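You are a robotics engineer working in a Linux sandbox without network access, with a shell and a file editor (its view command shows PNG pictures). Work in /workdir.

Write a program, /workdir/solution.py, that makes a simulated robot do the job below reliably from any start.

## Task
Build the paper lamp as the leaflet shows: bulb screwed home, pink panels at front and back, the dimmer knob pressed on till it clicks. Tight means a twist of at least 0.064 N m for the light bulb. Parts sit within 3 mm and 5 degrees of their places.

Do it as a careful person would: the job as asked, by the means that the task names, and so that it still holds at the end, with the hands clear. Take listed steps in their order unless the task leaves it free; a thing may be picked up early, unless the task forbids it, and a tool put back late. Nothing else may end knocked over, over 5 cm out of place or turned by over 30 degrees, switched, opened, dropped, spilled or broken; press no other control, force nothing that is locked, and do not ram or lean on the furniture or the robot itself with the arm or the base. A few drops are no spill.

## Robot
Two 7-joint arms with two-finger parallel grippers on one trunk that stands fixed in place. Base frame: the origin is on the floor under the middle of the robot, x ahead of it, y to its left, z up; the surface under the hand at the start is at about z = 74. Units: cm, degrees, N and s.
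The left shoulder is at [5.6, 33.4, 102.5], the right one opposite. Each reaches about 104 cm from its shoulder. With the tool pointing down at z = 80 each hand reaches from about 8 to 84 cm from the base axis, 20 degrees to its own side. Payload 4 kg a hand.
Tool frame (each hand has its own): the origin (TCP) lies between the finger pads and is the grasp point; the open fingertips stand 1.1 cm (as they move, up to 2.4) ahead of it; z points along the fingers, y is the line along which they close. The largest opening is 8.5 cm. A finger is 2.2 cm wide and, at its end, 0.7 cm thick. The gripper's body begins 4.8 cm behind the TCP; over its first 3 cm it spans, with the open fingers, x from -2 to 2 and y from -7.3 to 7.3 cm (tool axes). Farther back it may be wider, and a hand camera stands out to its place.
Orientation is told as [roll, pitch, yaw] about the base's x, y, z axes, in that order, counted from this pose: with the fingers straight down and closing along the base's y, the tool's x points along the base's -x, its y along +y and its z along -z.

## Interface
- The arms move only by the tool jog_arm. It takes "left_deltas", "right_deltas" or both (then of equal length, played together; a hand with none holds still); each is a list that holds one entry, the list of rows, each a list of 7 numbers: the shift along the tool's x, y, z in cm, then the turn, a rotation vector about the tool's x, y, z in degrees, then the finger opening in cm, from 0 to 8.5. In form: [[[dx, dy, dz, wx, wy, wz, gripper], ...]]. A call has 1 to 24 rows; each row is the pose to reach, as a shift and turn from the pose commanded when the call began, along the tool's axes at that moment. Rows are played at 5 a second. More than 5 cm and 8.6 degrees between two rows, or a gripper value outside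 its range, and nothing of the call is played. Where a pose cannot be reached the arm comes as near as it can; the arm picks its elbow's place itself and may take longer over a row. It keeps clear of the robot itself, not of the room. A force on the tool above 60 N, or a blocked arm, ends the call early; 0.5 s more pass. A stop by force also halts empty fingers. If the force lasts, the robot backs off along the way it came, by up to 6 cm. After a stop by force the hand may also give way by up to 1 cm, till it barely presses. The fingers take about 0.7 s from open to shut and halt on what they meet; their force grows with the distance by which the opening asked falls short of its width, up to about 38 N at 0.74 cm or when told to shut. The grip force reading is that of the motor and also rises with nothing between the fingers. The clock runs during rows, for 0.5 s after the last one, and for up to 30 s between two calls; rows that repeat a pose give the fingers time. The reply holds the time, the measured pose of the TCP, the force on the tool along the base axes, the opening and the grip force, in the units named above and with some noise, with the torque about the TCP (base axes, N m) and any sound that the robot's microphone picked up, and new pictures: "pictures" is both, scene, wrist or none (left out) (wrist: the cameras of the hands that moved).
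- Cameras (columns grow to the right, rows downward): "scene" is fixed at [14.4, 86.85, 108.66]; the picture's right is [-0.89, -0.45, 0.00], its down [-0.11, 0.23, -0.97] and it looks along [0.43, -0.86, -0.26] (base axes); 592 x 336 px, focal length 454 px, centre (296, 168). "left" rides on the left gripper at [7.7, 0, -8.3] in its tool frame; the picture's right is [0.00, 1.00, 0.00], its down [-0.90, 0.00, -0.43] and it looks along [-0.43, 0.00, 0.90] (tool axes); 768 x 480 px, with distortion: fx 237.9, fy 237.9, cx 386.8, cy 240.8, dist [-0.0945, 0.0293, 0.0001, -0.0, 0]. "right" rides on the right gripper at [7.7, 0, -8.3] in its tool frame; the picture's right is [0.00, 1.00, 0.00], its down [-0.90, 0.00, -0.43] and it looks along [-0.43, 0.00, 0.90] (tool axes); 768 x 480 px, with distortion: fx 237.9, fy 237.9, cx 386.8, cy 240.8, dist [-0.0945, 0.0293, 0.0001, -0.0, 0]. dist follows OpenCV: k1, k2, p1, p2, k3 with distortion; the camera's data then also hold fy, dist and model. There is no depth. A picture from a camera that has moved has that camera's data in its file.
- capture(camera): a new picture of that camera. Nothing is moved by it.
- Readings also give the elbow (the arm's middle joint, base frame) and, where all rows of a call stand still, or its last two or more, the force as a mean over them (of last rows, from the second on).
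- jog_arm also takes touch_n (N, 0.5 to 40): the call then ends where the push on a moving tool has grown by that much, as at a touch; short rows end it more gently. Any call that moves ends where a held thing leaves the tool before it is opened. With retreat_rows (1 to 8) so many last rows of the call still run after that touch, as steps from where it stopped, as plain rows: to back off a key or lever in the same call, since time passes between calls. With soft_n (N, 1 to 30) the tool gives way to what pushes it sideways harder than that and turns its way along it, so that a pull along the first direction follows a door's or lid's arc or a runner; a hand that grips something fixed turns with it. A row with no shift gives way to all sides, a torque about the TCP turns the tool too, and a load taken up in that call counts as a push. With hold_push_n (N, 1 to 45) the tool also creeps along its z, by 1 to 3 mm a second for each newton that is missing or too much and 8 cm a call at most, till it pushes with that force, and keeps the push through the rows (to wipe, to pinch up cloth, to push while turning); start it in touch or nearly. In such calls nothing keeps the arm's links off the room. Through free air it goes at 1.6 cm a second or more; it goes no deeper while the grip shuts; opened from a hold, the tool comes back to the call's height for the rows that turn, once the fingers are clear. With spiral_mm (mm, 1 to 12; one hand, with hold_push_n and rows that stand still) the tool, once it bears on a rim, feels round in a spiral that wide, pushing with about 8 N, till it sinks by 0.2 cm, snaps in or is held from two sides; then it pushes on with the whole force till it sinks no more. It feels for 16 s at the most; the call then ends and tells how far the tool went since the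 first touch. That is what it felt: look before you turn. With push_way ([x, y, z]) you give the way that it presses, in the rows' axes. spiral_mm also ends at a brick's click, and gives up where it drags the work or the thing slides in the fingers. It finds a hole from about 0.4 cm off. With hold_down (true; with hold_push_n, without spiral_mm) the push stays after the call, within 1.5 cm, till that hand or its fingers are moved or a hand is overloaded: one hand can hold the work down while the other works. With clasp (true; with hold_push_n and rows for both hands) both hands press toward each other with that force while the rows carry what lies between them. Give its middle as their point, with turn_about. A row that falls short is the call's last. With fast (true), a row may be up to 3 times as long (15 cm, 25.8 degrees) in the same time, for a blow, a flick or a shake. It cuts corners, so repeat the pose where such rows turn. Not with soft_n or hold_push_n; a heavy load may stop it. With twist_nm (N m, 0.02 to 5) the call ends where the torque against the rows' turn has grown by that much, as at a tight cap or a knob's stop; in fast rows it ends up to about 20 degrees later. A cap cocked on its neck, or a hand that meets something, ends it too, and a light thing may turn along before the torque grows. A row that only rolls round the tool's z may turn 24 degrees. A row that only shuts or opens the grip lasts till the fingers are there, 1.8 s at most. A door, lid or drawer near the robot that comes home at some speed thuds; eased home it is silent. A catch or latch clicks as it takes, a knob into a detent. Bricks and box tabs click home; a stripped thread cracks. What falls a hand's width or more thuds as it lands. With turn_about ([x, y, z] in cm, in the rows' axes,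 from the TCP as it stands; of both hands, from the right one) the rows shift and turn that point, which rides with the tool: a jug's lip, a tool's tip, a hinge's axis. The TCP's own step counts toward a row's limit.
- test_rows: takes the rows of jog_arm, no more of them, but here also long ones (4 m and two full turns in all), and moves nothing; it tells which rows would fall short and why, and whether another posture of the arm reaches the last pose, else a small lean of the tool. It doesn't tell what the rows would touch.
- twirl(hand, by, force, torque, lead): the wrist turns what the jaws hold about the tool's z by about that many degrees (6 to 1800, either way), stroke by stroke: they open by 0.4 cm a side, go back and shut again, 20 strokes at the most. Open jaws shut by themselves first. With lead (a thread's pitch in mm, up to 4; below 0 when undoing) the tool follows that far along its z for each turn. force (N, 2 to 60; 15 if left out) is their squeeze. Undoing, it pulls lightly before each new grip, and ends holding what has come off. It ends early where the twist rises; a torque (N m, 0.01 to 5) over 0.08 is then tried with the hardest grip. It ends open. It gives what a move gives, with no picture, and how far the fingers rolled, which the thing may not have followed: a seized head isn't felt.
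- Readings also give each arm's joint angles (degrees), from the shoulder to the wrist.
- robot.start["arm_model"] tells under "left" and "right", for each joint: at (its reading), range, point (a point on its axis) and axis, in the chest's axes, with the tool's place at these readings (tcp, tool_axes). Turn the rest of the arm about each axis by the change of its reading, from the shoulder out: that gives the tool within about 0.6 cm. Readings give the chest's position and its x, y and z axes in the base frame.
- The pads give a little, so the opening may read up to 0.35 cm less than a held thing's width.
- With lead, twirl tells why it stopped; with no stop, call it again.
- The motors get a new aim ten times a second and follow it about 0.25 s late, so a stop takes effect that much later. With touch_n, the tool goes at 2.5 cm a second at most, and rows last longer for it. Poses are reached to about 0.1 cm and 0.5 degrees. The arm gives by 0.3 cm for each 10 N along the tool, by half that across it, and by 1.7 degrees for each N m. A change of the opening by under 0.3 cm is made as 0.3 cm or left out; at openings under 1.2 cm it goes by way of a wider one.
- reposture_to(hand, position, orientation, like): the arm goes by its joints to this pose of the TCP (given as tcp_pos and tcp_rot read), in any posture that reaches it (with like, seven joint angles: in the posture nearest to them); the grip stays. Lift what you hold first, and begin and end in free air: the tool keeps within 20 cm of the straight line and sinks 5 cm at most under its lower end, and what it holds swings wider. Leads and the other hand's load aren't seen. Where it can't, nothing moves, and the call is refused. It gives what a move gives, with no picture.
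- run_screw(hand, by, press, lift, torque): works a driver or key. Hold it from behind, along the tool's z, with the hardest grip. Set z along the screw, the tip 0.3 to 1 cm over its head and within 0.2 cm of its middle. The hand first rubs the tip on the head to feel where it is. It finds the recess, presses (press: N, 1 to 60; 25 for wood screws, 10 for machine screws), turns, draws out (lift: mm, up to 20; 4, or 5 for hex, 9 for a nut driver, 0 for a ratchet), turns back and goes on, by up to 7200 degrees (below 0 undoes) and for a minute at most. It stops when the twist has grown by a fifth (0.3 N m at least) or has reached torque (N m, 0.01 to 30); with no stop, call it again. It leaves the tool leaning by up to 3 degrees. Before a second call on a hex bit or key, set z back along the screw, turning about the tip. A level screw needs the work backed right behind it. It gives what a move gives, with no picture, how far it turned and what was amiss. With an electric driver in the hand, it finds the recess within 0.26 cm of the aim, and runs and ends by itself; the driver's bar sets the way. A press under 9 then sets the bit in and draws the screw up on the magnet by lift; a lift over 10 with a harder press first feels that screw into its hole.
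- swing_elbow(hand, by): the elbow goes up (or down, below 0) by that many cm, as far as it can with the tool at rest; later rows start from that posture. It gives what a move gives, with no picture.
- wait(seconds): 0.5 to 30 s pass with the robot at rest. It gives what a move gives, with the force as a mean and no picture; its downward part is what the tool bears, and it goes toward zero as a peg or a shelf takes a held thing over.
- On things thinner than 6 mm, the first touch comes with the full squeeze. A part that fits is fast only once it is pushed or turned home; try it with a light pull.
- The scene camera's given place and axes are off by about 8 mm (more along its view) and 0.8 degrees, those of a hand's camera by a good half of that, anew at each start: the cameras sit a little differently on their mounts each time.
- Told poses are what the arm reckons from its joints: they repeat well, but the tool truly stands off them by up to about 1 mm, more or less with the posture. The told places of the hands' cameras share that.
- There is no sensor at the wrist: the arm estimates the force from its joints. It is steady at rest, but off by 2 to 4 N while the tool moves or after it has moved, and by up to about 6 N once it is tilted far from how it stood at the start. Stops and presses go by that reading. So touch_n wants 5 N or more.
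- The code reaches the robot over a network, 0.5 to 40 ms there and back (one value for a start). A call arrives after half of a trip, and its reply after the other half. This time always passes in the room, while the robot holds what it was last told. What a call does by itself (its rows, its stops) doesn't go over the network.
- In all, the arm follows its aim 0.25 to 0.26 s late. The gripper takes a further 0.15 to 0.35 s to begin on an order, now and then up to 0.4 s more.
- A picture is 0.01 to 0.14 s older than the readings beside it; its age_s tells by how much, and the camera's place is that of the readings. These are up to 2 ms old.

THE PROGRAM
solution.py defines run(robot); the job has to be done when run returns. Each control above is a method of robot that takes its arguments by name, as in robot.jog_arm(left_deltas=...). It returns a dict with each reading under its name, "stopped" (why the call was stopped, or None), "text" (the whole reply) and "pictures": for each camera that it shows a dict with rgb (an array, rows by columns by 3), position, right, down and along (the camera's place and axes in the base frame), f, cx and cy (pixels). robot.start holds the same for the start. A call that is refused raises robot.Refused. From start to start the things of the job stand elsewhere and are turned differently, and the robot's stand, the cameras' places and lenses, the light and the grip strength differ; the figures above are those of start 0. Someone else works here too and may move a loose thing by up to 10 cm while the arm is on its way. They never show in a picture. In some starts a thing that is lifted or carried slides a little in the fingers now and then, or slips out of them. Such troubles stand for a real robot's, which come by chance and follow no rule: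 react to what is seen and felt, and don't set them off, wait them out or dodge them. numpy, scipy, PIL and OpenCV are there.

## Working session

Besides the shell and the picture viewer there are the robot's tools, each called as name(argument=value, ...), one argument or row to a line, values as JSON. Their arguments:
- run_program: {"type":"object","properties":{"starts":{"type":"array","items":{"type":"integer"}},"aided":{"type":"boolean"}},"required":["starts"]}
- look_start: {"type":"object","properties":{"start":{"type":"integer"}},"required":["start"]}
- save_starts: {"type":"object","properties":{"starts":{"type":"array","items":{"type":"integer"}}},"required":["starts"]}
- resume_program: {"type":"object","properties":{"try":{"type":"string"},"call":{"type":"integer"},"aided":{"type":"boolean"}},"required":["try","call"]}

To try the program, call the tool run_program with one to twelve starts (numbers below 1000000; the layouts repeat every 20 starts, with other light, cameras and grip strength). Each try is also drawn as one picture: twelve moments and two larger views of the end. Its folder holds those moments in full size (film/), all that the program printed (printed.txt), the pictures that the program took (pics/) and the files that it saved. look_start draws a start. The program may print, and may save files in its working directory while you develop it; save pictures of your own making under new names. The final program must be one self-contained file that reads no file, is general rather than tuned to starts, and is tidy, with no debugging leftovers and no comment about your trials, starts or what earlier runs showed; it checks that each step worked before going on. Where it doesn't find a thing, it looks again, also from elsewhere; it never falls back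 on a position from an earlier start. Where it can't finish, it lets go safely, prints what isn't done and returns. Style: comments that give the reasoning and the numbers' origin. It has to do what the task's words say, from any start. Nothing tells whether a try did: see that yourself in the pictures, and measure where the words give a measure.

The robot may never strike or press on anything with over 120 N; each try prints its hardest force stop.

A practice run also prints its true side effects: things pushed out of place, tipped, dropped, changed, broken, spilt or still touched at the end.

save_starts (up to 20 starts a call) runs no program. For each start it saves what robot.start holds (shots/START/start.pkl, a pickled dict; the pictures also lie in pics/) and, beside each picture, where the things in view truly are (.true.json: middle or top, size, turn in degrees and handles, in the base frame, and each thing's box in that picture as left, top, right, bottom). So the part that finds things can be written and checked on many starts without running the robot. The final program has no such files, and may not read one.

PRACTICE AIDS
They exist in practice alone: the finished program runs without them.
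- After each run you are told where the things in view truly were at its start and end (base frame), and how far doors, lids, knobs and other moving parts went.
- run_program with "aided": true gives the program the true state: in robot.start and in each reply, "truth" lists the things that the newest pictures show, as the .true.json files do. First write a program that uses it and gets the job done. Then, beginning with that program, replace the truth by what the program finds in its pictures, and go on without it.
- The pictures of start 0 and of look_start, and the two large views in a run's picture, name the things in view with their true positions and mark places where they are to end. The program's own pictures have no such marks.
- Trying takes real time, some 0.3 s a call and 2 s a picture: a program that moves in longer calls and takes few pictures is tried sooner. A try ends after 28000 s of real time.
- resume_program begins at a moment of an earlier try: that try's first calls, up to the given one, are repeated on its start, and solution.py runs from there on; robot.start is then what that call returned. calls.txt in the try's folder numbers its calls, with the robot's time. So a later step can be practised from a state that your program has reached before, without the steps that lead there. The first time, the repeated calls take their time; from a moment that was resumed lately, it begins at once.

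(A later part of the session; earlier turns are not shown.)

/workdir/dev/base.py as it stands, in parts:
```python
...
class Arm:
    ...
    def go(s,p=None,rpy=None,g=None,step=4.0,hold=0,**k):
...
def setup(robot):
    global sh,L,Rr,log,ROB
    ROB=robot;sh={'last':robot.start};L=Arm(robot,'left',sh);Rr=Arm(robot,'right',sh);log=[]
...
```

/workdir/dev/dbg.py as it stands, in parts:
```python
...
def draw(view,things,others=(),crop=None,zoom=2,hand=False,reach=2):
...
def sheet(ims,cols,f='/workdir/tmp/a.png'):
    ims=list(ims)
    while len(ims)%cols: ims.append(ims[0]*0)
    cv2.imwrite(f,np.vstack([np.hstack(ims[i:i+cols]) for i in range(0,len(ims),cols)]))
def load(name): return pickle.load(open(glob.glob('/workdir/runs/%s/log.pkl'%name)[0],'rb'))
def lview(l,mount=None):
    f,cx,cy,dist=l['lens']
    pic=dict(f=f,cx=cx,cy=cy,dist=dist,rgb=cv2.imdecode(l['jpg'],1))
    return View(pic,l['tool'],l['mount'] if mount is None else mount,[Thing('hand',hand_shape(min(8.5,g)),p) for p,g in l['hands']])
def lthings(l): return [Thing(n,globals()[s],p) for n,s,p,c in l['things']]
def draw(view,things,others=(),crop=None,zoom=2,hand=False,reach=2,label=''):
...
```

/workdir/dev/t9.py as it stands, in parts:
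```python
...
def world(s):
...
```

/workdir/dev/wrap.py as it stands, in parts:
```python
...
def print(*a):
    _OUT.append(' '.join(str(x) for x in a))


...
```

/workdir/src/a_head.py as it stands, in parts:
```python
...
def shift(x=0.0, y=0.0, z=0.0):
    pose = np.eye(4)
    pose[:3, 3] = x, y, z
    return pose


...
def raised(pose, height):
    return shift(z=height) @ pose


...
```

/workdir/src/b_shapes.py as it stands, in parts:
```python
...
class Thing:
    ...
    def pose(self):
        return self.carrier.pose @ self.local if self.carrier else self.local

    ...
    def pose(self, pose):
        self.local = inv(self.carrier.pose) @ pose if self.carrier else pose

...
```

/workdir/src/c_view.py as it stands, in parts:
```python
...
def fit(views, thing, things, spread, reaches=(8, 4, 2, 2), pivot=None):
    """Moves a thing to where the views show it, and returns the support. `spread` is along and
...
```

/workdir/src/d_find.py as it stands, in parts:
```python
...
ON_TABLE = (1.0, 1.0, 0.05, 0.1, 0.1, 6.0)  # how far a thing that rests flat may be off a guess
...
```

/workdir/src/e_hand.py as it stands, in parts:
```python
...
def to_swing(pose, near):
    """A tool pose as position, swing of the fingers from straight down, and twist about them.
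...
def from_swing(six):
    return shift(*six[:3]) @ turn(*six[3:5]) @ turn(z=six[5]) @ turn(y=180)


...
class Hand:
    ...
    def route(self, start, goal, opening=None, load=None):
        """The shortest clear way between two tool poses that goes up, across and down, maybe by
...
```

run_program(
  starts=[3,4,0,8],
  aided=true,
)

```text
start 3: the program ran to its end; ended at 691 s after 503 calls; force stops 0; side effects: none; picture: runs/013_start3/film.png
truly, at the start (base frame, cm): grooved post middle [67.1, 26.2, 83.2], turned -88.0 degrees; grooved post middle [67.2, 21.0, 83.2], turned -88.0 degrees; grooved post middle [67.4, 15.8, 83.2], turned -88.0 degrees; grooved post middle [67.6, 10.6, 83.2], turned -88.0 degrees; pink lamp panel middle [65.1, -31.8, 81.5], turned -24.0 degrees; white lamp panel middle [63.1, -36.3, 81.5], turned -24.0 degrees; pink lamp panel middle [61.2, -40.5, 81.5], turned -24.0 degrees; white lamp panel middle [59.2, -45.1, 81.5], turned -24.0 degrees; top frame middle [40.2, 11.0, 74.6], turned 5.0 degrees; lamp lid middle [54.4, 29.5, 75.6], turned -153.0 degrees; light bulb middle [67.8, 5.0, 77.7], turned -88.0 degrees; dimmer knob middle [38.6, -26.6, 74.8], turned -23.0 degrees; lamp plinth middle [50.9, -10.0, 76.2], turned -90.0 degrees; post holder middle [67.4, 15.7, 75.1], turned -88.0 degrees; panel holder middle [62.1, -38.4, 75.3], turned -114.0 degrees
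truly, at the end (base frame, cm): grooved post middle [47.7, -4.8, 83.6], turned -180.0 degrees; grooved post middle [47.7, -15.2, 83.6], turned -90.0 degrees; grooved post middle [58.1, -4.8, 83.6], turned -89.0 degrees; grooved post middle [58.1, -15.2, 83.6], turned -90.0 degrees; pink lamp panel middle [47.7, -9.9, 83.5], turned 90.0 degrees; white lamp panel middle [52.9, -15.2, 83.5], turned 0.0 degrees; white lamp panel middle [52.9, -4.8, 83.5], turned 0.0 degrees; top frame middle [52.9, -10.0, 91.2], turned 0.0 degrees; lamp lid middle [53.0, -10.0, 92.8], turned 180.0 degrees; dimmer knob middle [43.7, -10.0, 77.5], turned -25.0 degrees; panel holder middle [62.1, -38.4, 75.3], turned -115.0 degrees; lamp plinth middle [50.9, -10.0, 76.2], turned -90.0 degrees; post holder middle [67.4, 15.7, 75.1], turned -88.0 degrees
The lamp is built.
calls 503 pictures 116 real 980 cpu 40

start 4: the program ran to its end; ended at 708 s after 538 calls; force stops 0; side effects: none; picture: runs/013_start4/film.png
truly, at the start (base frame, cm): grooved post middle [67.4, 28.9, 83.2], turned -89.0 degrees; grooved post middle [67.5, 23.7, 83.2], turned -89.0 degrees; grooved post middle [67.7, 18.5, 83.2], turned -89.0 degrees; grooved post middle [67.8, 13.3, 83.2], turned -89.0 degrees; pink lamp panel middle [60.9, -20.6, 81.5], turned -6.0 degrees; white lamp panel middle [60.4, -25.6, 81.5], turned -6.0 degrees; pink lamp panel middle [59.9, -30.1, 81.5], turned -6.0 degrees; white lamp panel middle [59.3, -35.1, 81.5], turned -6.0 degrees; top frame middle [41.1, 13.8, 74.6], turned -12.0 degrees; lamp lid middle [45.6, 36.8, 75.6], turned -148.0 degrees; light bulb middle [56.5, 10.1, 75.4], turned -171.0 degrees; dimmer knob middle [47.7, -20.6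, 74.8], turned -152.0 degrees; lamp plinth middle [50.9, -5.0, 76.2], turned -90.0 degrees; panel holder middle [60.1, -27.9, 75.3], turned -96.0 degrees; post holder middle [67.7, 18.4, 75.1], turned -89.0 degrees; lamp leaflet middle [85.4, -2.0, 87.3], turned -92.0 degrees
truly, at the end (base frame, cm): grooved post middle [47.7, 0.2, 83.6], turned -179.0 degrees; grooved post middle [47.8, -10.2, 83.6], turned -90.0 degrees; grooved post middle [58.1, 0.3, 83.6], turned -89.0 degrees; grooved post middle [58.2, -10.1, 83.6], turned -90.0 degrees; pink lamp panel middle [47.8, -5.0, 83.5], turned 90.0 degrees; white lamp panel middle [53.0, -10.1, 83.5], turned 1.0 degrees; top frame middle [53.0, -5.0, 91.2], turned 90.0 degrees; lamp lid middle [53.0, -5.0, 92.7], turned -90.0 degrees; dimmer knob middle [43.7, -5.0, 77.5], turned -150.0 degrees; panel holder middle [60.1, -27.9, 75.3], turned -96.0 degrees; lamp plinth middle [50.9, -4.9, 76.2], turned -90.0 degrees; post holder middle [67.7, 18.4, 75.1], turned -89.0 degrees
The lamp is built.
calls 538 pictures 120 real 1035 cpu 47

start 0: the program ran to its end; ended at 600 s after 442 calls; force stops 0; side effects: none; picture: runs/013_start0/film.png
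truly, at the start (base frame, cm): grooved post middle [70.1, 30.5, 83.2], turned -92.0 degrees; grooved post middle [69.9, 25.3, 83.2], turned -92.0 degrees; grooved post middle [69.7, 20.1, 83.2], turned -92.0 degrees; grooved post middle [69.5, 14.9, 83.2], turned -92.0 degrees; pink lamp panel middle [64.8, -29.5, 81.5], turned -7.0 degrees; white lamp panel middle [64.2, -34.5, 81.5], turned -7.0 degrees; pink lamp panel middle [63.6, -39.0, 81.5], turned -7.0 degrees; white lamp panel middle [62.9, -44.0, 81.5], turned -7.0 degrees; top frame middle [44.3, 16.4, 74.6], turned 113.0 degrees; lamp lid middle [45.6, 38.5, 75.6], turned -13.0 degrees; light bulb middle [57.0, 11.5, 75.4], turned -174.0 degrees; dimmer knob middle [61.0, -22.2, 74.8], turned -132.0 degrees; lamp plinth middle [55.9, -5.0, 76.2], turned -90.0 degrees; post holder middle [69.7, 20.0, 75.1], turned -92.0 degrees
truly, at the end (base frame, cm): grooved post middle [52.7, 0.2, 83.6], turned 180.0 degrees; grooved post middle [52.7, -10.2, 83.6], turned -91.0 degrees; grooved post middle [63.1, 0.2, 83.6], turned 0.0 degrees; grooved post middle [63.1, -10.2, 83.6], turned -90.0 degrees; pink lamp panel middle [65.0, -29.2, 81.5], turned -8.0 degrees; white lamp panel middle [58.0, -10.2, 83.5], turned 0.0 degrees; pink lamp panel middle [63.5, -39.4, 81.5], turned -8.0 degrees; white lamp panel middle [58.0, 0.2, 83.5], turned 0.0 degrees; top frame middle [44.3, 16.4, 74.6], turned 113.0 degrees; lamp lid middle [45.6, 38.5, 75.6], turned -13.0 degrees; dimmer knob middle [48.7, -5.0, 77.6], turned -134.0 degrees; panel holder middle [63.8, -36.9, 75.3], turned -98.0 degrees; post holder middle [69.7, 20.0, 75.1], turned -92.0 degrees
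Not finished: the plinth is nowhere to be seen.
calls 442 pictures 104 real 837 cpu 44

start 8: the program ran to its end; ended at 694 s after 528 calls; force stops 0; side effects: none; picture: runs/013_start8/film.png
truly, at the start (base frame, cm): grooved post middle [56.1, 33.4, 83.2], turned -79.0 degrees; grooved post middle [57.1, 28.3, 83.2], turned -79.0 degrees; grooved post middle [58.2, 23.2, 83.2], turned -79.0 degrees; grooved post middle [59.2, 18.1, 83.2], turned -79.0 degrees; pink lamp panel middle [57.5, -22.0, 81.5], turned 7.0 degrees; white lamp panel middle [58.1, -26.9, 81.5], turned 7.0 degrees; pink lamp panel middle [58.7, -31.5, 81.5], turned 7.0 degrees; white lamp panel middle [59.4, -36.4, 81.5], turned 7.0 degrees; top frame middle [31.4, 24.0, 74.6], turned -24.0 degrees; lamp lid middle [32.0, 40.9, 75.6], turned -57.0 degrees; light bulb middle [46.1, 16.3, 75.4], turned -131.0 degrees; dimmer knob middle [38.8, -17.9, 74.8], turned -170.0 degrees; lamp plinth middle [45.9, 0.0, 76.2], turned -90.0 degrees; post holder middle [58.2, 23.1, 75.1], turned -79.0 degrees
truly, at the end (base frame, cm): grooved post middle [42.7, 5.1, 83.6], turned 1.0 degrees; grooved post middle [42.7, -5.3, 83.6], turned 0.0 degrees; grooved post middle [53.1, 5.2, 83.6], turned 0.0 degrees; grooved post middle [53.1, -5.2, 83.6], turned -90.0 degrees; pink lamp panel middle [42.7, -0.1, 83.5], turned 90.0 degrees; white lamp panel middle [47.9, -5.2, 83.5], turned 0.0 degrees; white lamp panel middle [47.8, 5.2, 83.5], turned 1.0 degrees; top frame middle [47.9, 0.0, 91.2], turned -90.0 degrees; lamp lid middle [47.9, 0.0, 92.8], turned 0.0 degrees; dimmer knob middle [38.7, -0.1, 77.5], turned -167.0 degrees; panel holder middle [58.4, -29.1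, 75.3], turned -83.0 degrees; post holder middle [58.2, 23.1, 75.1], turned -79.0 degrees
The lamp is built.
calls 528 pictures 124 real 1004 cpu 44
```

```bash
cd /workdir && grep -v '^   look' runs/013_start3/debug.txt | cut -c1-170 | sed 's/  */ /g'
```

```text
found plinth [ 52.26 -10.4 76.98 -0.16 -0.06 -0.35]
calibrated left 0.99 [-0.48 0.28 -0.13 -0.36 0.54 0.31] [ 52.94 -10.05 76.6 0. 0. 0.15]
calibrated right 0.99 [ 0.21 0.58 0.62 0.16 0.11 -0.3 ] [ 52.92 -10.01 76.54 0. 0. -0.12]
found post holder [ 67.48 15.83 76.18 0.12 0.07 -87.24]
found panel rack [ 62.11 -38.5 76.54 0.01 0. 65.88]
pink [0.0, 0.0, 0.34, 0.47]
found top frame [40.4 10.98 73.93 0.04 -0.01 5.26]
found lid [54.6 29.44 74.56 -0.01 -0.01 27.3 ]
found bulb [ 68.15 5.14 78.95 -1.14 0.36 -87.24]
found knob [ 38.61 -26.64 73.94 0. -0. -0.65]
== bulb
 plan right [ 67.75 4.68 80.04 21.67 -19.24 47.66] [ 52.76 -10.61 83.18 28.96 -7.82 74.88]
 lamp 0.81 0.99 [52.89 -9.94 76.57 -0.15 0.05 0.03] [-0.02 0.13 -0. -0.26 0.11 -0.14]
 gauge 0.76 [-0.2 0.01 0.05 0.33 0.9 1.67] off [-0.09 0.12 3.4 -0.98 -0.22 -1.94]
 lamp 0.76 0.99 [52.89 -9.94 76.58 -0.18 0.08 -0.01] [-0.05 0.12 0.02 -0.25 0.16 -0.18]
 gauge 0.68 [ 0. 0. -0. -0.3 0.23 -1.29] off [-0. 0.01 1.39 0.26 -0.31 1.24]
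 peck [0 0] [-0.02 -0. 1.37 0.25 -0.31 0.24] [0.0, 2.5, -0.5]
 [71 102s jog_arm] ["stopped in row 12 (right hand): the force on the tool changed by as much as was asked; the commanded pose now lies on the row's line, as far along 
 touch at 0.08 [1.4, 0.9, 1.2]
 lamp 0.82 0.99 [52.85 -9.98 76.56 -0.06 -0.04 0.07] [-0.06 0.11 0.01 -0.09 0.04 -0.21]
 check 0.94 [ 0.02 -0. 0.11 -0.4 -0.48 -0.01]
 lamp 0.97 0.99 [ 52.87 -10.03 76.57 -0.02 -0.02 0.03] [-0.05 0.06 0.02 -0.08 0.06 -0.22]
 [90 179s twirl] ['fingers rolled: 720.0', 'strokes: 6']
 [91 221s twirl] ['fingers rolled: 343.0', 'strokes: 5', 'stopped: the twist at the wrist rose to the torque asked for']
 lamp 0.94 0.97 [52.91 -9.97 76.55 -0.02 -0.02 0.01] [-0.05 0.03 -0.05 -0.08 -0.04 -0.24]
 bulb home 0.89 [ 0.02 0.01 4.81 -2.37 0.79 0. ]
== knob
 plan right [ 38.61 -26.64 76.62 0. -0. 29.35] [43.71 -9.97 79.38 -0.02 -0.02 30.01]
 lamp 0.94 0.97 [ 52.87 -10. 76.56 -0.08 0.03 -0. ] [-0.09 0.02 0. -0.06 0.02 -0.34]
 gauge 0.86 [-0.02 0.01 -0.07 -0.04 -0.04 0. ] off [ 0.07 -0.04 3.33 0.13 -0.04 0. ]
 lamp 0.91 0.98 [52.91 -9.94 76.56 -0.04 -0.03 0.09] [-0.01 0.07 -0.01 -0.01 -0.1 -0.21]
 gauge 0.95 [-0.06 0. -0. -0.03 1.99 0.01] off [-0.06 -0.02 1.38 -0.88 1.76 -0.1 ]
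 peck [0 0] [ 0.01 -0.02 1.39 -0.24 0.05 -0.11] [-0.2, 1.0, -0.7]
 [125 255s jog_arm] ["stopped in row 12 (right hand): the force on the tool changed by as much as was asked; the commanded pose now lies on the row's line, as far along
 touch at 0.07 [-0.4, 1.3, 0.8]
 lamp 0.92 0.93 [52.9 -9.99 76.56 -0.03 0.02 0.02] [-0.02 0.02 -0.01 0. -0.07 -0.27]
 check 0.77 [ 0.04 -0.02 -0.02 0.03 -0.31 0.08]
 lamp 0.94 0.97 [ 52.89 -10. 76.57 -0.05 -0.02 -0.01] [-0.05 0. 0.01 -0.07 -0.08 -0.33]
 [141 267s jog_arm] ["stopped in row 11 (right hand): the force on the tool changed by as much as was asked; the commanded pose now lies on the row's line, as far along
 press [-0.3, -0.8, 3.4] 4.256268690786328
 press [-1.5, -1.8, 8.0] 4.256268690786328
 press [-2.4, -2.5, 12.4] 4.246268690786323
 press [-1.9, -2.8, 15.8] 4.236268690786332
 press [-3.8, -3.9, 20.7] 4.226268690786327
 [147 272s jog_arm] ['heard: snap']
 press [-4.2, -4.3, 23.2] 4.146268690786329
== post
 plan left [ 67.72 10.71 89.47 -24.85 -1.23 -87.25] [ 58.08 -15.18 89.88 -25.05 -0.01 -90.01]
 lamp 0.9 0.57 [ 52.85 -10.07 76.52 0.02 -0.05 0.3 ] [-0.09 -0.03 -0.1 0.28 0.01 0.28]
 gauge 0.85 [-0.11 -0.03 -0.03 -0.31 0.5 -0.29] off [-0.07 0.04 4.21 -0.16 0.48 0.16]
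 lamp 0.91 0.56 [ 52.88 -10.04 76.54 0.05 0. 0.21] [-0.07 -0.04 -0.07 0.28 0.03 0.17]
 gauge 0.83 [-0.06 0. 0.07 0.02 0.32 -0.13] off [-0.02 -0. 2.09 0. 0.37 0.35]
 peck [0 0] [-0.08 0.06 2.1 0.18 0.07 -0.16] [0.3, 0.3, -1.0]
 [181 310s jog_arm] ["stopped in row 17 (left hand): the force on the tool changed by as much as was asked; the commanded pose now lies on the row's line, as far along 
 touch at -0.02 [0.4, 0.9, 0.9]
 lamp 0.89 0.57 [ 52.89 -10.06 76.52 0.03 -0.02 0.24] [-0.06 -0.06 -0.1 0.27 -0.09 0.1 ]
 check 0.87 [ 0.21 0.03 -0.11 0.12 -0.31 -0.57]
== post
 plan left [ 67.4 15.71 89.42 -11.98 -0.42 -87.78] [ 58.06 -4.84 89.82 -11.97 -0.07 -89.76]
 lamp 0.9 0.73 [ 52.93 -10.02 76.54 -0.03 -0.03 0.4 ] [ 0.01 -0.09 -0.04 0.14 -0.1 0.2 ]
 gauge 0.7 [ 0. -0.02 -0.06 -0.13 -0.06 -0.26] off [ 0.05 0.02 4.2 0.14 -0.13 0.09]
 lamp 0.91 0.72 [ 52.9 -10.01 76.51 0.03 -0.03 0.34] [-0.03 -0.1 -0.05 0.22 -0.07 0.19]
 gauge 0.71 [ 0.07 -0.01 0.02 0.04 -0.28 0.19] off [ 0. -0.03 2.09 0.14 -0.47 -0.04]
 peck [0 0] [ 0.04 0.02 2.1 -0.05 -0.07 -0.08] [0.3, -0.3, -1.5]
 [217 346s jog_arm] ["stopped in row 17 (left hand): the force on the tool changed by as much as was asked; the commanded pose now lies on the row's line, as far along 
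 touch at 0.03 [0.7, -0.5, 0.0]
 lamp 0.93 0.66 [ 52.93 -10.09 76.52 -0.02 0.04 0.21] [ 0. -0.17 -0.05 0.13 -0. 0.05]
 check 0.73 [ 0.15 0.05 -0.12 0.28 -0.42 0.98]
== post
 plan left [ 67.23 20.95 89.44 -25.02 -1.04 -87.73] [ 47.76 -15.3 89.83 -25.02 -0.05 -89.78]
 lamp 0.91 0.92 [52.89 -9.98 76.6 -0.16 0. 0.24] [-0.06 -0.07 0.05 -0.03 -0.21 0.07]
 gauge 0.84 [ 0.08 -0.06 -0.08 0.01 -0.4 0.54] off [ 0.06 -0.13 4.27 0.04 -0.44 -0.63]
 lamp 0.88 0.91 [52.89 -9.98 76.57 -0.16 -0.04 0.27] [-0.06 -0.07 0.02 -0.02 -0.25 0.08]
 gauge 0.78 [-0. -0.02 0.03 0.1 0.15 0.51] off [ 0.05 -0.01 2.16 -0.06 0.11 -0.64]
 peck [0 0] [ 0.01 0.01 2.06 0.13 -0.29 -0.05] [-0.1, -0.6, 0.2]
 lamp 0.92 0.91 [52.89 -9.99 76.55 -0.19 -0.04 0.24] [-0.06 -0.1 -0. -0.04 -0.25 -0.01]
 check 0.85 [ 0.06 -0.03 -0.04 0.06 0.05 -1.56]
== post
 plan left [ 67.05 26.12 89.43 0.38 -11.94 2.17] [ 47.66 -4.77 89.83 -12.19 -0.09 -89.76]
 lamp 0.87 0.88 [ 52.93 -10.02 76.59 -0.05 0.08 0.17] [ 0.04 -0.1 0.04 -0.03 -0.17 -0.02]
 gauge 0.76 [ 0.14 -0.01 -0.1 0.05 0.29 -0.06] off [ 0.15 -0.19 4.25 0.36 0.02 0.07]
 lamp 0.83 0.88 [ 52.93 -10.02 76.59 -0.04 0.01 0.15] [ 0.01 -0.09 0.04 -0.04 -0.16 -0.02]
 gauge 0.75 [ 0.05 -0.01 -0.03 -0.03 -0.08 0.19] off [ 0.02 -0.02 2.07 -0.05 -0.17 -0.13]
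 peck [0 0] [ 0.02 -0.02 2.11 -0.05 -0.17 -0.13] [0.6, -0.5, -0.9]
 [277 412s jog_arm] ["stopped in row 17 (left hand): the force on the tool changed by as much as was asked; the commanded pose now lies on the row's line, as far along 
 touch at 0.04 [0.5, 0.5, -0.3]
 lamp 0.87 0.87 [ 52.93 -10.03 76.61 -0.11 -0.09 0.19] [ 0.02 -0.09 0.05 -0.08 -0.29 0.02]
 check 0.71 [ 0.01 0.13 -0.02 0.38 -0.05 -1.57]
== white panel
 plan right [ 59.17 -45.08 87.14 0.01 0.01 -24.12] [52.9 -4.81 89.2 -0.11 -0.09 0.19]
 lamp 0.74 0.8 [ 52.86 -10.03 76.5 -0.08 0.12 -0.05] [-0.08 0.03 -0.03 -0.18 0.02 -0.38]
 gauge 0.99 [ 0.14 0.02 -0.11 0.08 0.32 0.05] off [ 0.27 0.01 17.23 0.1 -0.2 0.3 ]
 lamp 0.79 0.78 [52.9 -9.98 76.51 0.02 0.08 0.04] [-0.05 0.07 -0.04 -0.03 0.07 -0.29]
 gauge 1.0 [-0.05 -0. 0. 0.07 0.17 0.06] off [ 0.07 0.05 14.49 0.27 -0.31 -0.35]
 peck [0 0] [-0.01 0.03 14.51 0.07 0.09 0.15] [-0.3, -0.1, 0.6]
 [312 460s jog_arm] ["stopped in row 7 (right hand): the force on the tool changed by as much as was asked; the commanded pose now lies on the row's line, as far along 
 touch at 0.09 [-0.6, 1.9, 1.4]
 lamp 0.79 0.83 [52.91 -9.99 76.55 -0.04 0.09 0. ] [-0.06 0.06 0.04 -0.28 0.04 -0.28]
 check 0.89 [-0. 0.04 0.03 0.19 -0.29 0.08]
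== white panel
 plan right [ 63.2 -36.3 87.1 0.06 -0. -24.2 ] [ 52.93 -15.19 89.15 -0.04 0.09 0. ]
 lamp 0.64 0.87 [52.94 -9.98 76.49 -0.13 0.04 0.02] [ 0.02 0.01 -0.1 -0.21 -0.04 -0.37]
 gauge 0.99 [ 0. 0.01 -0.03 0.12 0.01 0.18] off [ 0.08 0.03 17.1 -0.01 0.03 0. ]
 lamp 0.71 0.85 [52.94 -9.99 76.52 -0.05 0.15 0.16] [ 0.02 0.02 -0.06 -0.13 0.09 -0.24]
 gauge 0.99 [-0.04 0. -0.05 0.02 0.01 -0.04] off [ 0.02 0.02 14.47 0.09 0.03 -0.1 ]
 peck [0 0] [ 0.03 0. 14.52 0.09 0.03 -0.1 ] [-1.0, 0.2, -0.8]
 [345 499s jog_arm] ["stopped in row 7 (right hand): the force on the tool changed by as much as was asked; the commanded pose now lies on the row's line, as far along 
 touch at 0.05 [-0.1, 0.2, -0.1]
 lamp 0.78 0.84 [ 52.93 -10.01 76.55 -0.11 0.1 0.01] [ 0. 0.01 -0.02 -0.2 0.02 -0.35]
 check 1.0 [-0. 0.01 0.01 -0.16 -0.2 0.02]
== pink panel
 plan right [ 61.2 -40.37 87.14 0.04 0. -24.6 ] [58.15 -9.98 89.14 -0.11 0.1 90.01]
 lamp 0.67 0.69 [52.88 -9.96 76.5 0.09 -0.04 -0.38] [-0.04 0.2 -0.02 0.27 0.09 -0.32]
 gauge 0.97 [-0.05 0.04 0.04 0.22 -0.03 -0.16] off [-0.13 0.23 17.09 0.07 -0.15 0.14]
 lamp 0.59 0.7 [ 52.89 -10. 76.52 0.03 -0.03 -0.39] [-0.07 0.13 -0. 0.21 0.13 -0.36]
 gauge 0.99 [-0.03 0. -0.01 -0.02 0.04 -0.03] off [ 0.06 0.02 14.51 0.07 -0.25 0.17]
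 peck [0 0] [ 0.03 0.01 14.52 0.07 -0.25 0.17] [-0.8, 1.0, -1.0]
 lamp 0.63 0.66 [52.91 -9.98 76.6 -0.11 -0.07 -0.16] [-0.03 0.15 0.07 0.05 0. -0.08]
 check 1.0 [-0. -0.01 -0. 0.09 -0.2 -0.26]
== pink panel
 plan right [ 65.14 -31.65 87.15 0.02 0.01 -24.33] [47.7 -9.94 89.19 -0.11 -0.07 89.84]
 lamp 0.66 0.8 [ 52.93 -10.02 76.54 -0.06 0.06 0.2 ] [ 0.07 0.2 -0.08 0.28 0.17 0.47]
 gauge 0.9 [ 0.06 0.04 0.02 0.33 -0.19 -0.14] off [ 0.02 0.06 17.02 0.59 -0.15 -0.45]
 lamp 0.52 0.81 [52.9 -9.99 76.48 -0.04 0.04 -0.05] [ 0.02 0.23 -0.15 0.33 0.19 0.21]
 gauge 0.96 [-0.04 -0. 0.06 -0.06 0.25 -0.03] off [ 0.09 -0.05 14.48 -0.19 -0.12 0.32]
 peck [0 0] [ 0.06 0.05 14.47 -0.19 -0.12 -0.18] [0.3, 1.6, -1.4]
 [424 601s jog_arm] ["stopped in row 7 (right hand): the force on the tool changed by as much as was asked; the commanded pose now lies on the row's line, as far along 
 touch at 0.03 [0.2, -0.4, -0.6]
 lamp 0.57 0.81 [52.9 -9.93 76.53 -0.08 -0.02 -0.02] [-0.01 0.29 -0.05 0.32 -0.01 0.25]
 check 1.0 [-0. -0.02 0.01 0.13 -0.05 -0.19]
== top frame
 plan right [40.89 5.7 76.51 0.04 -0.01 5.26] [ 52.89 -15.21 93.12 -0.08 -0.02 -0.02]
 lamp 0.69 0.74 [ 52.91 -10.01 76.53 -0.03 0.01 -0.11] [-0.06 0.03 0.05 -0.24 -0.11 -0.38]
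 gauge 0.91 [-0.01 0.03 -0.09 0.56 0.09 0.26] off [-0.02 0.01 4.09 -0.93 0.18 -0.34]
 lamp 0.78 0.76 [52.94 -9.98 76.55 0.1 0.08 -0.02] [-0.01 0.01 0.09 -0.15 -0. -0.22]
 gauge 0.9 [-0.03 -0. 0.02 -0.09 0.04 -0.09] off [-0.07 0.07 1.97 0.13 0.05 0.16]
 peck [0 0] [-0.09 0.05 2.14 0.23 0.25 0.16] [0.9, 1.1, -1.2]
 [462 644s jog_arm] ["stopped in row 17 (right hand): the force on the tool changed by as much as was asked; the commanded pose now lies on the row's line, as far along
 touch at 0.07 [-0.4, 0.7, -0.7]
 lamp 0.68 0.76 [52.91 -9.95 76.56 -0.15 0.27 0.08] [-0.04 0.03 0.07 -0.43 0.16 -0.12]
 check 0.9 [-0.04 -0.06 -0.01 -0.19 -0.18 0.01]
== lid
 plan left [ 54.08 29.78 77.87 -8.11 -12.64 -32.7 ] [ 52.69 -9.36 95.07 -13.13 -7.25 -59.87]
 lamp 0.71 0.76 [ 52.95 -10.02 76.58 0.16 -0.07 0.28] [ 0.09 -0.09 0.12 0.15 -0.26 0.15]
 gauge 0.87 [ 0.01 -0.04 -0.08 -0.1 0.46 -0.31] off [-0.08 0.24 3.1 0.07 0.41 -0.01]
 lamp 0.62 0.77 [ 52.93 -10. 76.59 0.11 -0.06 0.29] [ 0.06 -0.13 0.11 0.01 -0.27 0.25]
 gauge 0.9 [ 0.01 -0. -0.01 -0.07 0.03 0.08] off [-0.09 -0.06 1.14 0.18 0.34 -0.07]
 peck [0 0] [ 0.02 -0.04 1.1 -0.06 -0.25 -0.07] [0.8, -1.1, -1.5]
 lamp 0.71 0.8 [ 52.97 -10.04 76.59 0.04 -0.11 0.13] [ 0.07 -0.15 0.1 -0.01 -0.33 0.18]
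 check 1.0 [0.04 0. 0.04 0.1 0.39 0.04]
The lamp is built.
calls 503 pictures 116 real 980 cpu 40
```

View /workdir/runs/013_start3/film.png

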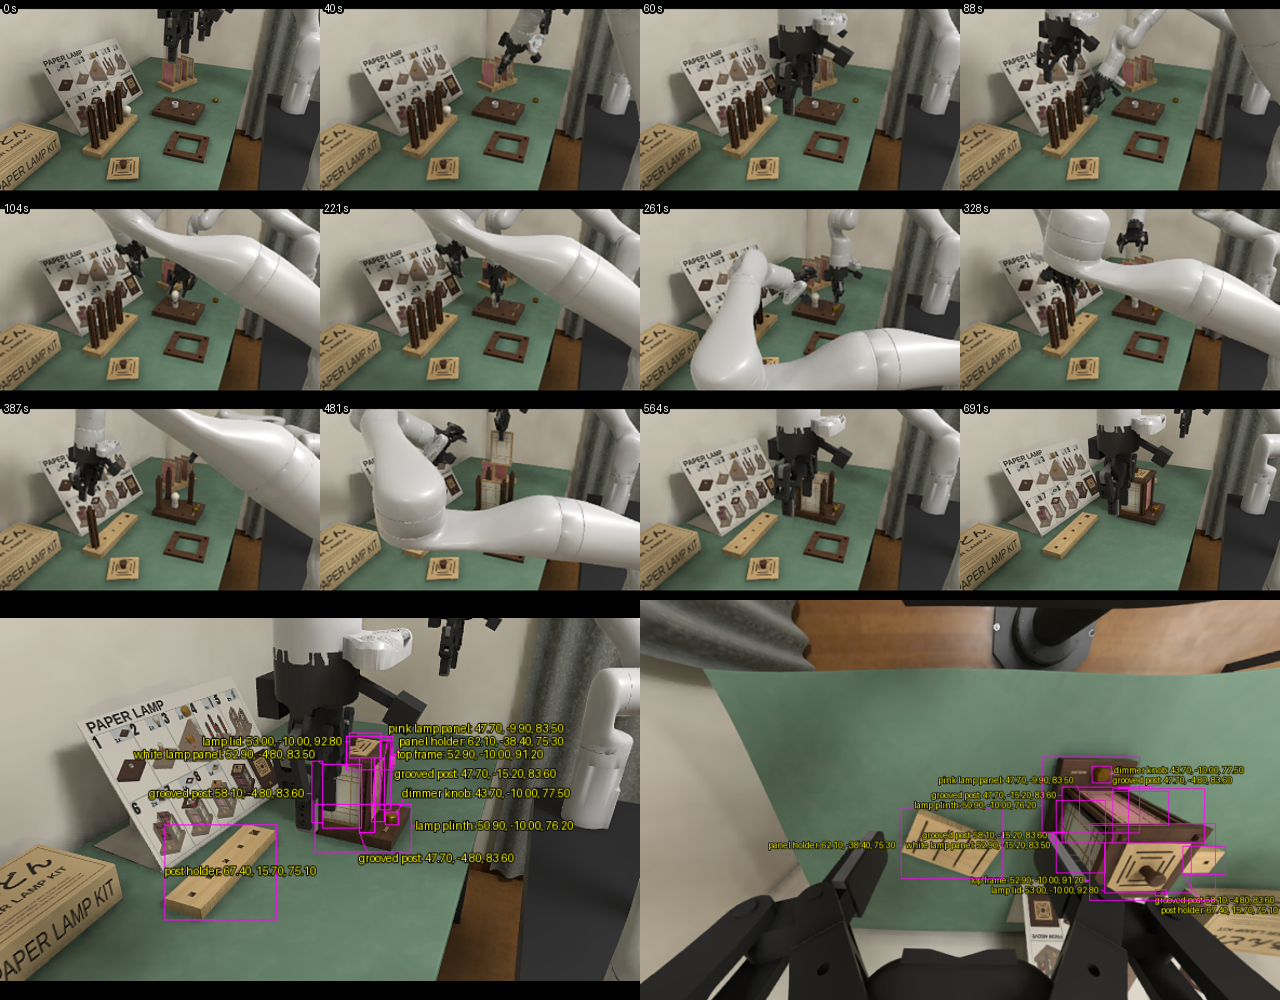

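```bash
cd /workdir && cat > dev/lg.sh <<'E'
#!/bin/bash
# compact log: lg.sh RUN_DIR [from-pattern]
sed -e 's/  */ /g' -e 's/\[ /[/g' -e 's/ \]/]/g' -e "s/stopped in row \([0-9]*\) ([a-z]* hand): the force on the tool changed by.*/touch \1/" /workdir/runs/$1/debug.txt | grep -v "touch [0-9]*$" | cut -c1-${W:-150}
E
chmod +x dev/lg.sh; for s in 4 8; do echo "--- $s"; dev/lg.sh 013_start$s | grep -E "==|Setback|again|short|REFUS|no view|twirl|heard|pink \[|peck \[-?0\.|bulb home"| tr '\n' ';'; echo; done; echo; dev/lg.sh 013_start0 | grep -E "==|Setback|again|short|REFUS|no view|twirl|heard|pink \[|peck \[-?0\." | tr '\n' ';'; dev/lg.sh 013_start0 | grep -B14 -A8 Setback | head -60
```

```text
--- 4
pink [0.0, 0.0, 0.64, 0.69];== bulb; [98 195s twirl] ['fingers rolled: 720.0', 'strokes: 6']; [99 237s twirl] ['fingers rolled: 343.0', 'strokes: 5', 'stopped: the twist at the wrist rose to the torque asked for']; bulb home 0.87 [0.01 -0. 4.83 -0.89 0.8 -0.];== knob; [153 285s jog_arm] ['heard: snap'];== post; again at 1.56 [-1.4, 0.8, 1.2];== post;== post;== post; again at 1.55 [-1.2, -1.1, 1.6];== white panel;== white panel;== pink panel;== pink panel;== top frame;== lid;
--- 8
pink [0.0, 0.0, 0.83, 0.87];== bulb;Setback: the bulb is not where it was.;== bulb; again at 0.69 [-1.2, 1.7, 2.4]; [122 208s twirl] ['fingers rolled: 720.0', 'strokes: 6']; [123 250s twirl] ['fingers rolled: 333.0', 'strokes: 5', 'stopped: the twist at the wrist rose to the torque asked for']; bulb home 0.91 [0.02 -0.01 4.81 -0.41 -0.15 0.];== knob; [181 302s jog_arm] ['heard: snap'];== post;== post;== post;== post;== white panel;== white panel;== pink panel;== pink panel;== top frame;== lid;

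pink [0.0, 0.0, 0.66, 0.71];== bulb; [93 190s twirl] ['fingers rolled: 720.0', 'strokes: 6']; [94 232s twirl] ['fingers rolled: 343.0', 'strokes: 5', 'stopped: the twist at the wrist rose to the torque asked for'];== knob;== post;== post;== post;== post; again at 1.84 [-1.3, 0.0, 0.7];== white panel;== white panel;== pink panel;Setback: the pink panel slipped out of the fingers.; look 82 right call 359 t 512.8 [57.8 -10.3 103.7 -0.1 -0.2 0.3]
 look 83 left call 360 t 512.8 [63.2 5.8 102.1 -61.3 -10.8 9.8]
 lamp 0.64 0.79 [57.94 -5.06 76.56 -0.07 -0.06 -0.15] [0.13 0.3 0.22 -0.45 -0.18 -0.55]
 gauge 0.98 [-0.08 -0. 0.02 -0.01 0.24 -0.01] off [0.02 0.1 14.43 0.22 -0.28 -0.15]
 peck [0 0] [-0.05 0.04 14.52 0.11 -0.18 -0.25] [-1.1, 0.7, 1.1]
 look 84 right call 372 t 530.1 [57.8 -10.2 96. 0.4 -0.6 0.3]
 look 85 left call 373 t 530.1 [63.2 5.8 102.1 -61.3 -10.8 9.8]
 lamp 0.79 0.79 [57.9 -5.02 76.59 -0.07 -0.02 -0.08] [0.08 0.33 0.25 -0.5 -0.19 -0.55]
 check 1.0 [0. -0.01 0.04 0.05 0.03 0.15]
== pink panel
 plan right [64.81 -29.45 87.24 -1.63 -11.88 -7.83] [63.1 -5.01 89.19 11.93 -0.04 89.92]
 look 86 right call 378 t 533.4 [64.8 -29.5 94.2 -1.7 -11.7 -8.]
 look 87 right call 381 t 536.4 [64.8 -29.4 90.7 -1.5 -11.9 -7.7]
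 [388 545s jog_arm] ['stopped in row 4 (right hand): the held thing left the tool; the commanded pose is now the measured one']
Setback: the pink panel slipped out of the fingers.
 look 88 left call 393 t 550.1 [40. 36. 104. -0.1 -0.1 -0.]
 look 89 right call 396 t 553.2 [40. -36. 104. 0.2 -0. -0.2]
 look 90 left call 399 t 555.0 [60. 28. 103.9 -0.2 -9.6 -0.3]
 look 91 right call 402 t 556.8 [60. -27.9 104. -0.2 -9.7 0.1]
 look 92 left call 405 t 560.1 [39.9 35.9 103.9 0. -0.4 0.2]
 look 93 right call 408 t 561.9 [40. -36. 103.9 -0.2 -0.3 0.1]
 look 94 left call 411 t 565.6 [60. 28. 104. 0.2 -9.9 0.4]
 look 95 right call 414 t 567.4 [60. -28. 104. 0.1 -9.7 -0.1]
```

```bash
cd /workdir && dev/lg.sh 013_start0 | grep -A22 "^== knob" | grep -v look; dev/lg.sh 013_start0 | grep press;  sed -n '382,390p' runs/013_start0/calls.txt | cut -c1-260; dev/lg.sh 013_start8 | grep -B5 -A12 Setback | head -30; python3 - <<'E'
exec(open('/workdir/dev/dbg.py').read())
log=load('013_start8')
for i,l in enumerate(log[:26]):
    for t in l['truth'] or []:
        if 'bulb' in t['name'] and i>10: print(i,l['call'],t['centre'],t['yaw'],t['tilt'])
log=load('013_start0')
for i,l in enumerate(log):
    for t in l['truth'] or []:
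        if 'pink' in t['name'] and 85<i<91: print(i,l['call'],t['centre'],t['yaw'],t['tilt'])
E
```

```text
== knob
 plan right [60.92 -21.98 76.69 0. 0. 29.59] [48.7 -5. 79.42 -0.01 -0.14 29.72]
 lamp 0.92 0.96 [57.84 -5.05 76.67 -0.04 -0.06 -0.24] [0.11 0.29 0.29 -0.03 -0.05 -0.79]
 gauge 0.96 [-0.02 -0. -0.03 -0.01 0.88 -0.] off [0.07 0.04 3.27 -0.52 0.65 -0.16]
 lamp 0.95 0.95 [57.84 -5.05 76.67 -0.09 -0.12 -0.19] [0.13 0.3 0.29 -0.07 -0.12 -0.7]
 gauge 0.86 [0.07 0.01 0.02 -0.06 -2.89 -0.] off [0.09 0.07 1.33 1.77 -2.26 -0.21]
 peck [0 0] [-0.03 -0. 1.37 -0.09 -0.22 0.41] [-0.6, 0.2, 1.0]
 lamp 0.95 0.93 [57.87 -5.12 76.59 -0.05 -0.06 -0.21] [0.16 0.23 0.22 -0.01 -0.05 -0.76]
 check 0.71 [-0.01 0.03 0.01 -1.09 -0.81 0.08]
 lamp 0.96 0.95 [57.84 -5.03 76.65 -0.07 -0.04 -0.22] [0.14 0.31 0.27 -0.04 -0.01 -0.77]
 press [-0.7, -1.7, 4.3] 4.161481463901822
 press [-0.4, -1.1, 7.6] 4.151481463901817
 press [-2.8, -2.1, 12.6] 4.151481463901817
 press [-0.7, -1.7, 4.3] 4.161481463901822
 press [-0.4, -1.1, 7.6] 4.151481463901817
 press [-2.8, -2.1, 12.6] 4.151481463901817
 press [-2.4, -2.2, 15.8] 4.151481463901817
 press [-3.1, -2.9, 19.6] 4.141481463901826
 press [-4.0, -3.7, 23.3] 4.141481463901826
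 press [-4.8, -4.5, 27.1] 4.131481463901821
 press [-5.7, -5.4, 30.9] 4.131481463901821
 press [-6.5, -6.2, 34.7] 4.121481463901816
 press [-7.2, -6.9, 38.1] 4.111481463901825
382 537.2 s jog_arm
383 539.3 s jog_arm
384 540.1 s jog_arm
385 541.8 s jog_arm
386 543.5 s jog_arm
387 543.7 s test_rows
388 545.1 s jog_arm
389 546.4 s jog_arm
390 547.5 s jog_arm
found knob [38.71 -17.87 73.98 -0. -0. -2.51]
== bulb
 plan left [46.28 18.71 76.56 -47.93 2.43 -92.9] [48.44 0.31 83.22 -14.86 26.06 29.69]
 look 14 left call 49 t 75.2 [46.2 18.6 83.6 -48.2 2.4 -92.9]
 look 15 left call 52 t 78.1 [46.2 18.8 80. -47.9 1.4 -91.9]
Setback: the bulb is not where it was.
 look 16 left call 57 t 83.3 [40.1 36. 104. -0.2 0.2 -0.3]
 look 17 right call 60 t 85.1 [40. -36. 104. -0.1 -0.4 0.1]
 look 18 left call 63 t 87.1 [60.1 28.1 103.9 0. -9.9 0.]
 look 19 right call 66 t 89.0 [60. -28. 103.9 -0.1 -9.8 0.1]
found plinth [47.91 0.13 76.57 0.11 -0.05 0.13]
found bulb [46.12 17.86 75.72 -59.09 61.14 72.98]
== bulb
 plan left [46.16 18.79 76.56 -47.96 1.63 -91.95] [48.45 0.43 83.2 -14.96 25.9 30.15]
 look 20 left call 71 t 95.4 [46.1 18.8 83.5 -48.2 1.7 -91.7]
 look 21 left call 74 t 98.3 [46.1 18.8 80.1 -47.7 1.5 -91.7]
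 look 22 left call 85 t 113.6 [48.4 0.4 86.6 -14.7 25.9 29.9]
 look 23 right call 86 t 113.6 [50.8 -12.4 98.2 61.1 -11.1 39.8]
11 38 [46.1, 16.3, 75.4] -131.0 78
12 41 [46.1, 16.3, 75.4] -131.0 78
13 44 [46.1, 16.3, 75.4] -131.0 78
14 49 [46.1, 16.3, 75.4] -131.0 78
15 52 [46.1, 16.3, 75.4] -131.0 78
16 57 [46.1, 16.3, 75.4] -131.0 78
17 60 [46.1, 16.3, 75.4] -131.0 78
18 63 [46.1, 16.3, 75.4] -131.0 78
19 66 [46.1, 16.3, 75.4] -131.0 78
20 71 [46.1, 16.3, 75.4] -131.0 78
21 74 [46.1, 16.3, 75.4] -131.0 78
22 85 [47.9, 0.1, 83.8] 21.0 0
23 86 [47.9, 0.1, 83.8] 21.0 0
24 89 [47.9, -0.1, 82.0] 18.0 3
25 90 [47.9, -0.1, 82.0] 18.0 3
86 378 [64.8, -29.4, 81.5] -8.0 2
86 378 [63.6, -38.9, 81.5] -8.0 2
87 381 [64.8, -29.4, 81.5] -8.0 2
87 381 [63.6, -38.9, 81.5] -8.0 2
88 393 [65.0, -29.2, 81.5] -8.0 2
88 393 [63.5, -39.4, 81.5] -8.0 0
89 396 [65.0, -29.2, 81.5] -8.0 2
89 396 [63.5, -39.4, 81.5] -8.0 0
90 399 [65.0, -29.2, 81.5] -8.0 2
90 399 [63.5, -39.4, 81.5] -8.0 0
```

```bash
cd /workdir && sed -i 's/^def lthings(l):.*/def lthings(l): return [Thing(n,globals()[s],p) for n,s,p,c in l["things"]]/' dev/dbg.py && python3 - <<'E'
exec(open('/workdir/dev/dbg.py').read())
log=load('013_start8');ims=[]
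for i in (14,15,21,22,23,24):
    l=log[i];v=lview(l);T=lthings(l);b=[t for t in T if t.name=='bulb'][0]
    if i<22: s=fit([v],b,T,ON_TABLE,(12,6,3,2,2),shift(*b.pose[:3,3]))
    else: s=0
    ims.append(draw(v,[b],T,crop=(500,400),zoom=3,label='%d %.2f'%(i,s)))
sheet(ims,3)
E
ls runs/013_start0/film
```

```text
00_0s.png
01_34s.png
02_59s.png
03_80s.png
04_106s.png
05_127s.png
06_258s.png
07_302s.png
08_372s.png
09_436s.png
10_540s.png
11_600s.png
```

View /workdir/tmp/a.png

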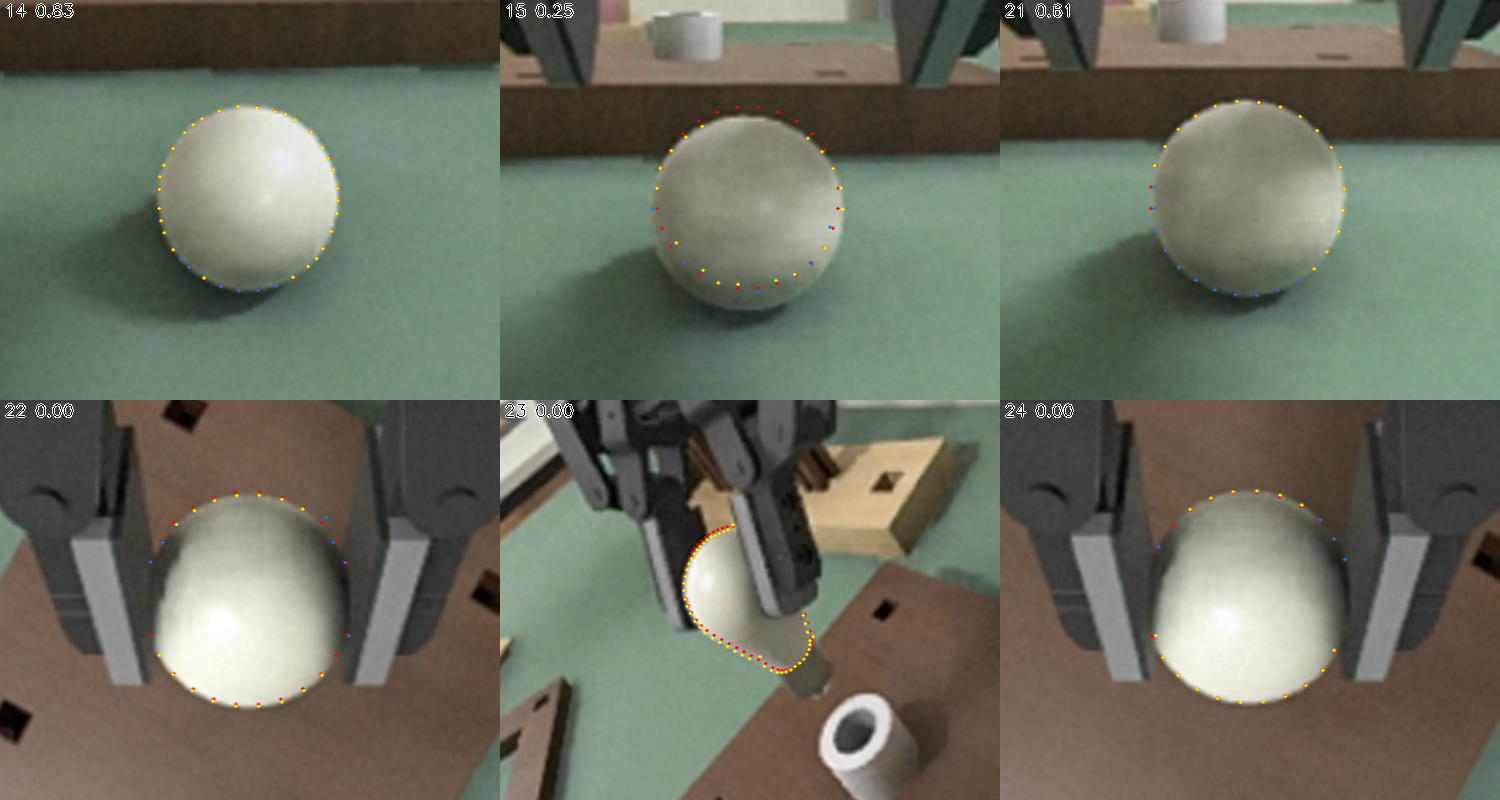

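```bash
cd /workdir && python3 - <<'E'
import sys;sys.argv=['','[]']
exec(open('/workdir/dev/t9.py').read())
log=load('013_start0');l=log[87];b=world(0);b.things=lthings(l);h=b.hands[1]
p=[t for t in b.things if t.name=='pink panel' and t.pose[1,3]>-32][0]
take=from_swing(np.r_[64.81,-29.45,87.24,-1.63,-11.88,-7.83]);put=from_swing(np.r_[63.1,-5.01,89.19+17.1,11.93,0,89.92])
path=h.route(to_swing(raised(take,3.5),40),put,.4,(p,inv(take)@p.pose))
for q in path[:8]: print(to_swing(q,40))
print([ (t.name,t.pose[:3,3]) for t in b.things if 'rack' in t.name or 'pink' in t.name])
for i in (13,70,71,79,80,86,87,89):
  for t in log[i]['truth']:
    if 'panel holder' in t['name']: print(i,t['centre'],t['yaw'])
ims=[draw(lview(log[i]),[t for t in lthings(log[i]) if 'rack' in t.name or 'pink' in t.name],lthings(log[i]),zoom=1,label=i,reach=0) for i in (87,91)]
sheet(ims,2)
E
```

```text
[ 64.81 -29.45  94.74  -1.63 -11.88  -7.83]
[ 64.81 -29.45  98.74  -1.63 -11.88  -7.83]
[ 64.81 -29.45 102.74  -1.63 -11.88  -7.83]
[ 64.81 -29.45 106.74  -1.63 -11.88  -7.83]
[ 64.81 -29.45 106.74  -1.63 -11.88  -7.83]
[ 64.67 -27.41 106.74  -0.5  -10.89   0.32]
[ 64.53 -25.38 106.74   0.63  -9.9    8.46]
[ 64.38 -23.34 106.74   1.76  -8.91  16.61]
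[('panel rack', array([ 63.82, -36.58,  76.64])), ('pink panel', array([ 63.49, -38.96,  74.64])), ('pink panel', array([ 64.8 , -29.45,  74.64]))]
13 [63.9, -36.8, 75.3] -97.0
70 [63.9, -36.8, 75.3] -97.0
71 [63.9, -36.8, 75.3] -97.0
79 [63.9, -36.6, 75.3] -98.0
80 [63.9, -36.6, 75.3] -98.0
86 [63.9, -36.6, 75.3] -98.0
87 [63.9, -36.6, 75.3] -98.0
89 [63.8, -36.9, 75.3] -98.0
```

View /workdir/tmp/a.png

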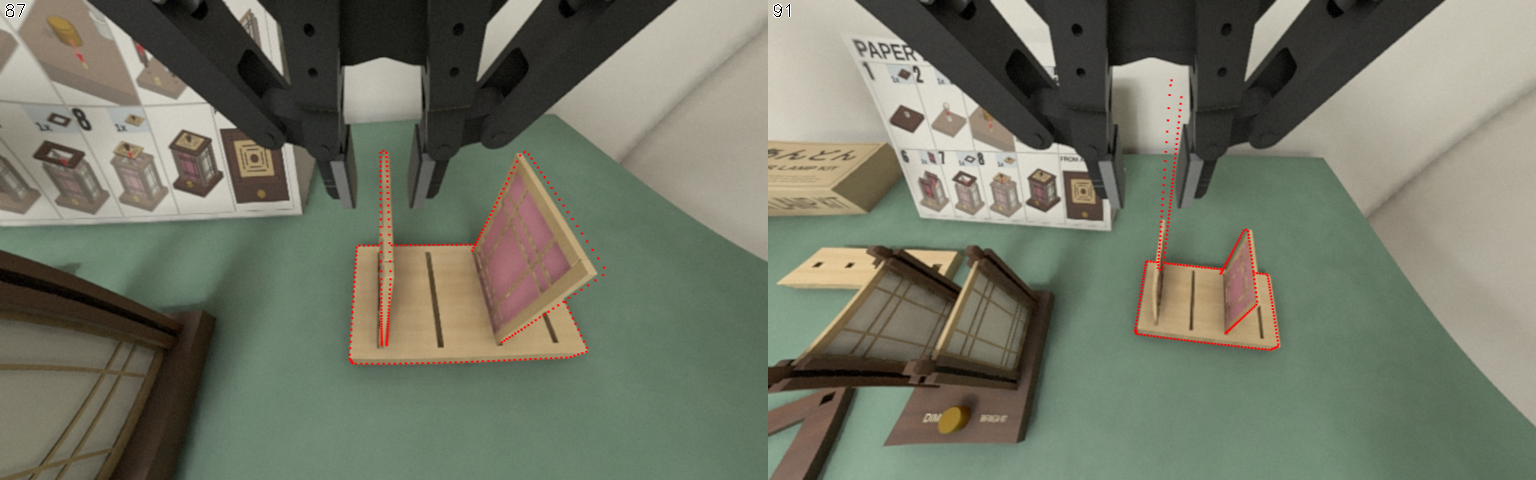

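```bash
cd /workdir && cp solution.py tmp/sol_v1.py && cat dev/base.py > solution.py && cat >> solution.py <<'E'

def run(robot):
    setup(robot);Rr.g=0
    def show(tag):
        o=robot.capture(camera='right')
        print(tag,Rr.p,Rr['opening'],Rr['grip_force'],Rr['force'],sh['last'].get('stopped'),[(t['centre'],t['tilt']) for t in o['truth'] if 'pink' in t['name'] or 'panel holder' in t['name']])
    show('begin')
    for k in range(5):
        Rr.go(Rr.p+[0,0,.7]);show('lift')
    for k in range(4):
        Rr.go(Rr.p+[0,0,4]);show('rise')
E
```

```text
(no output)
```

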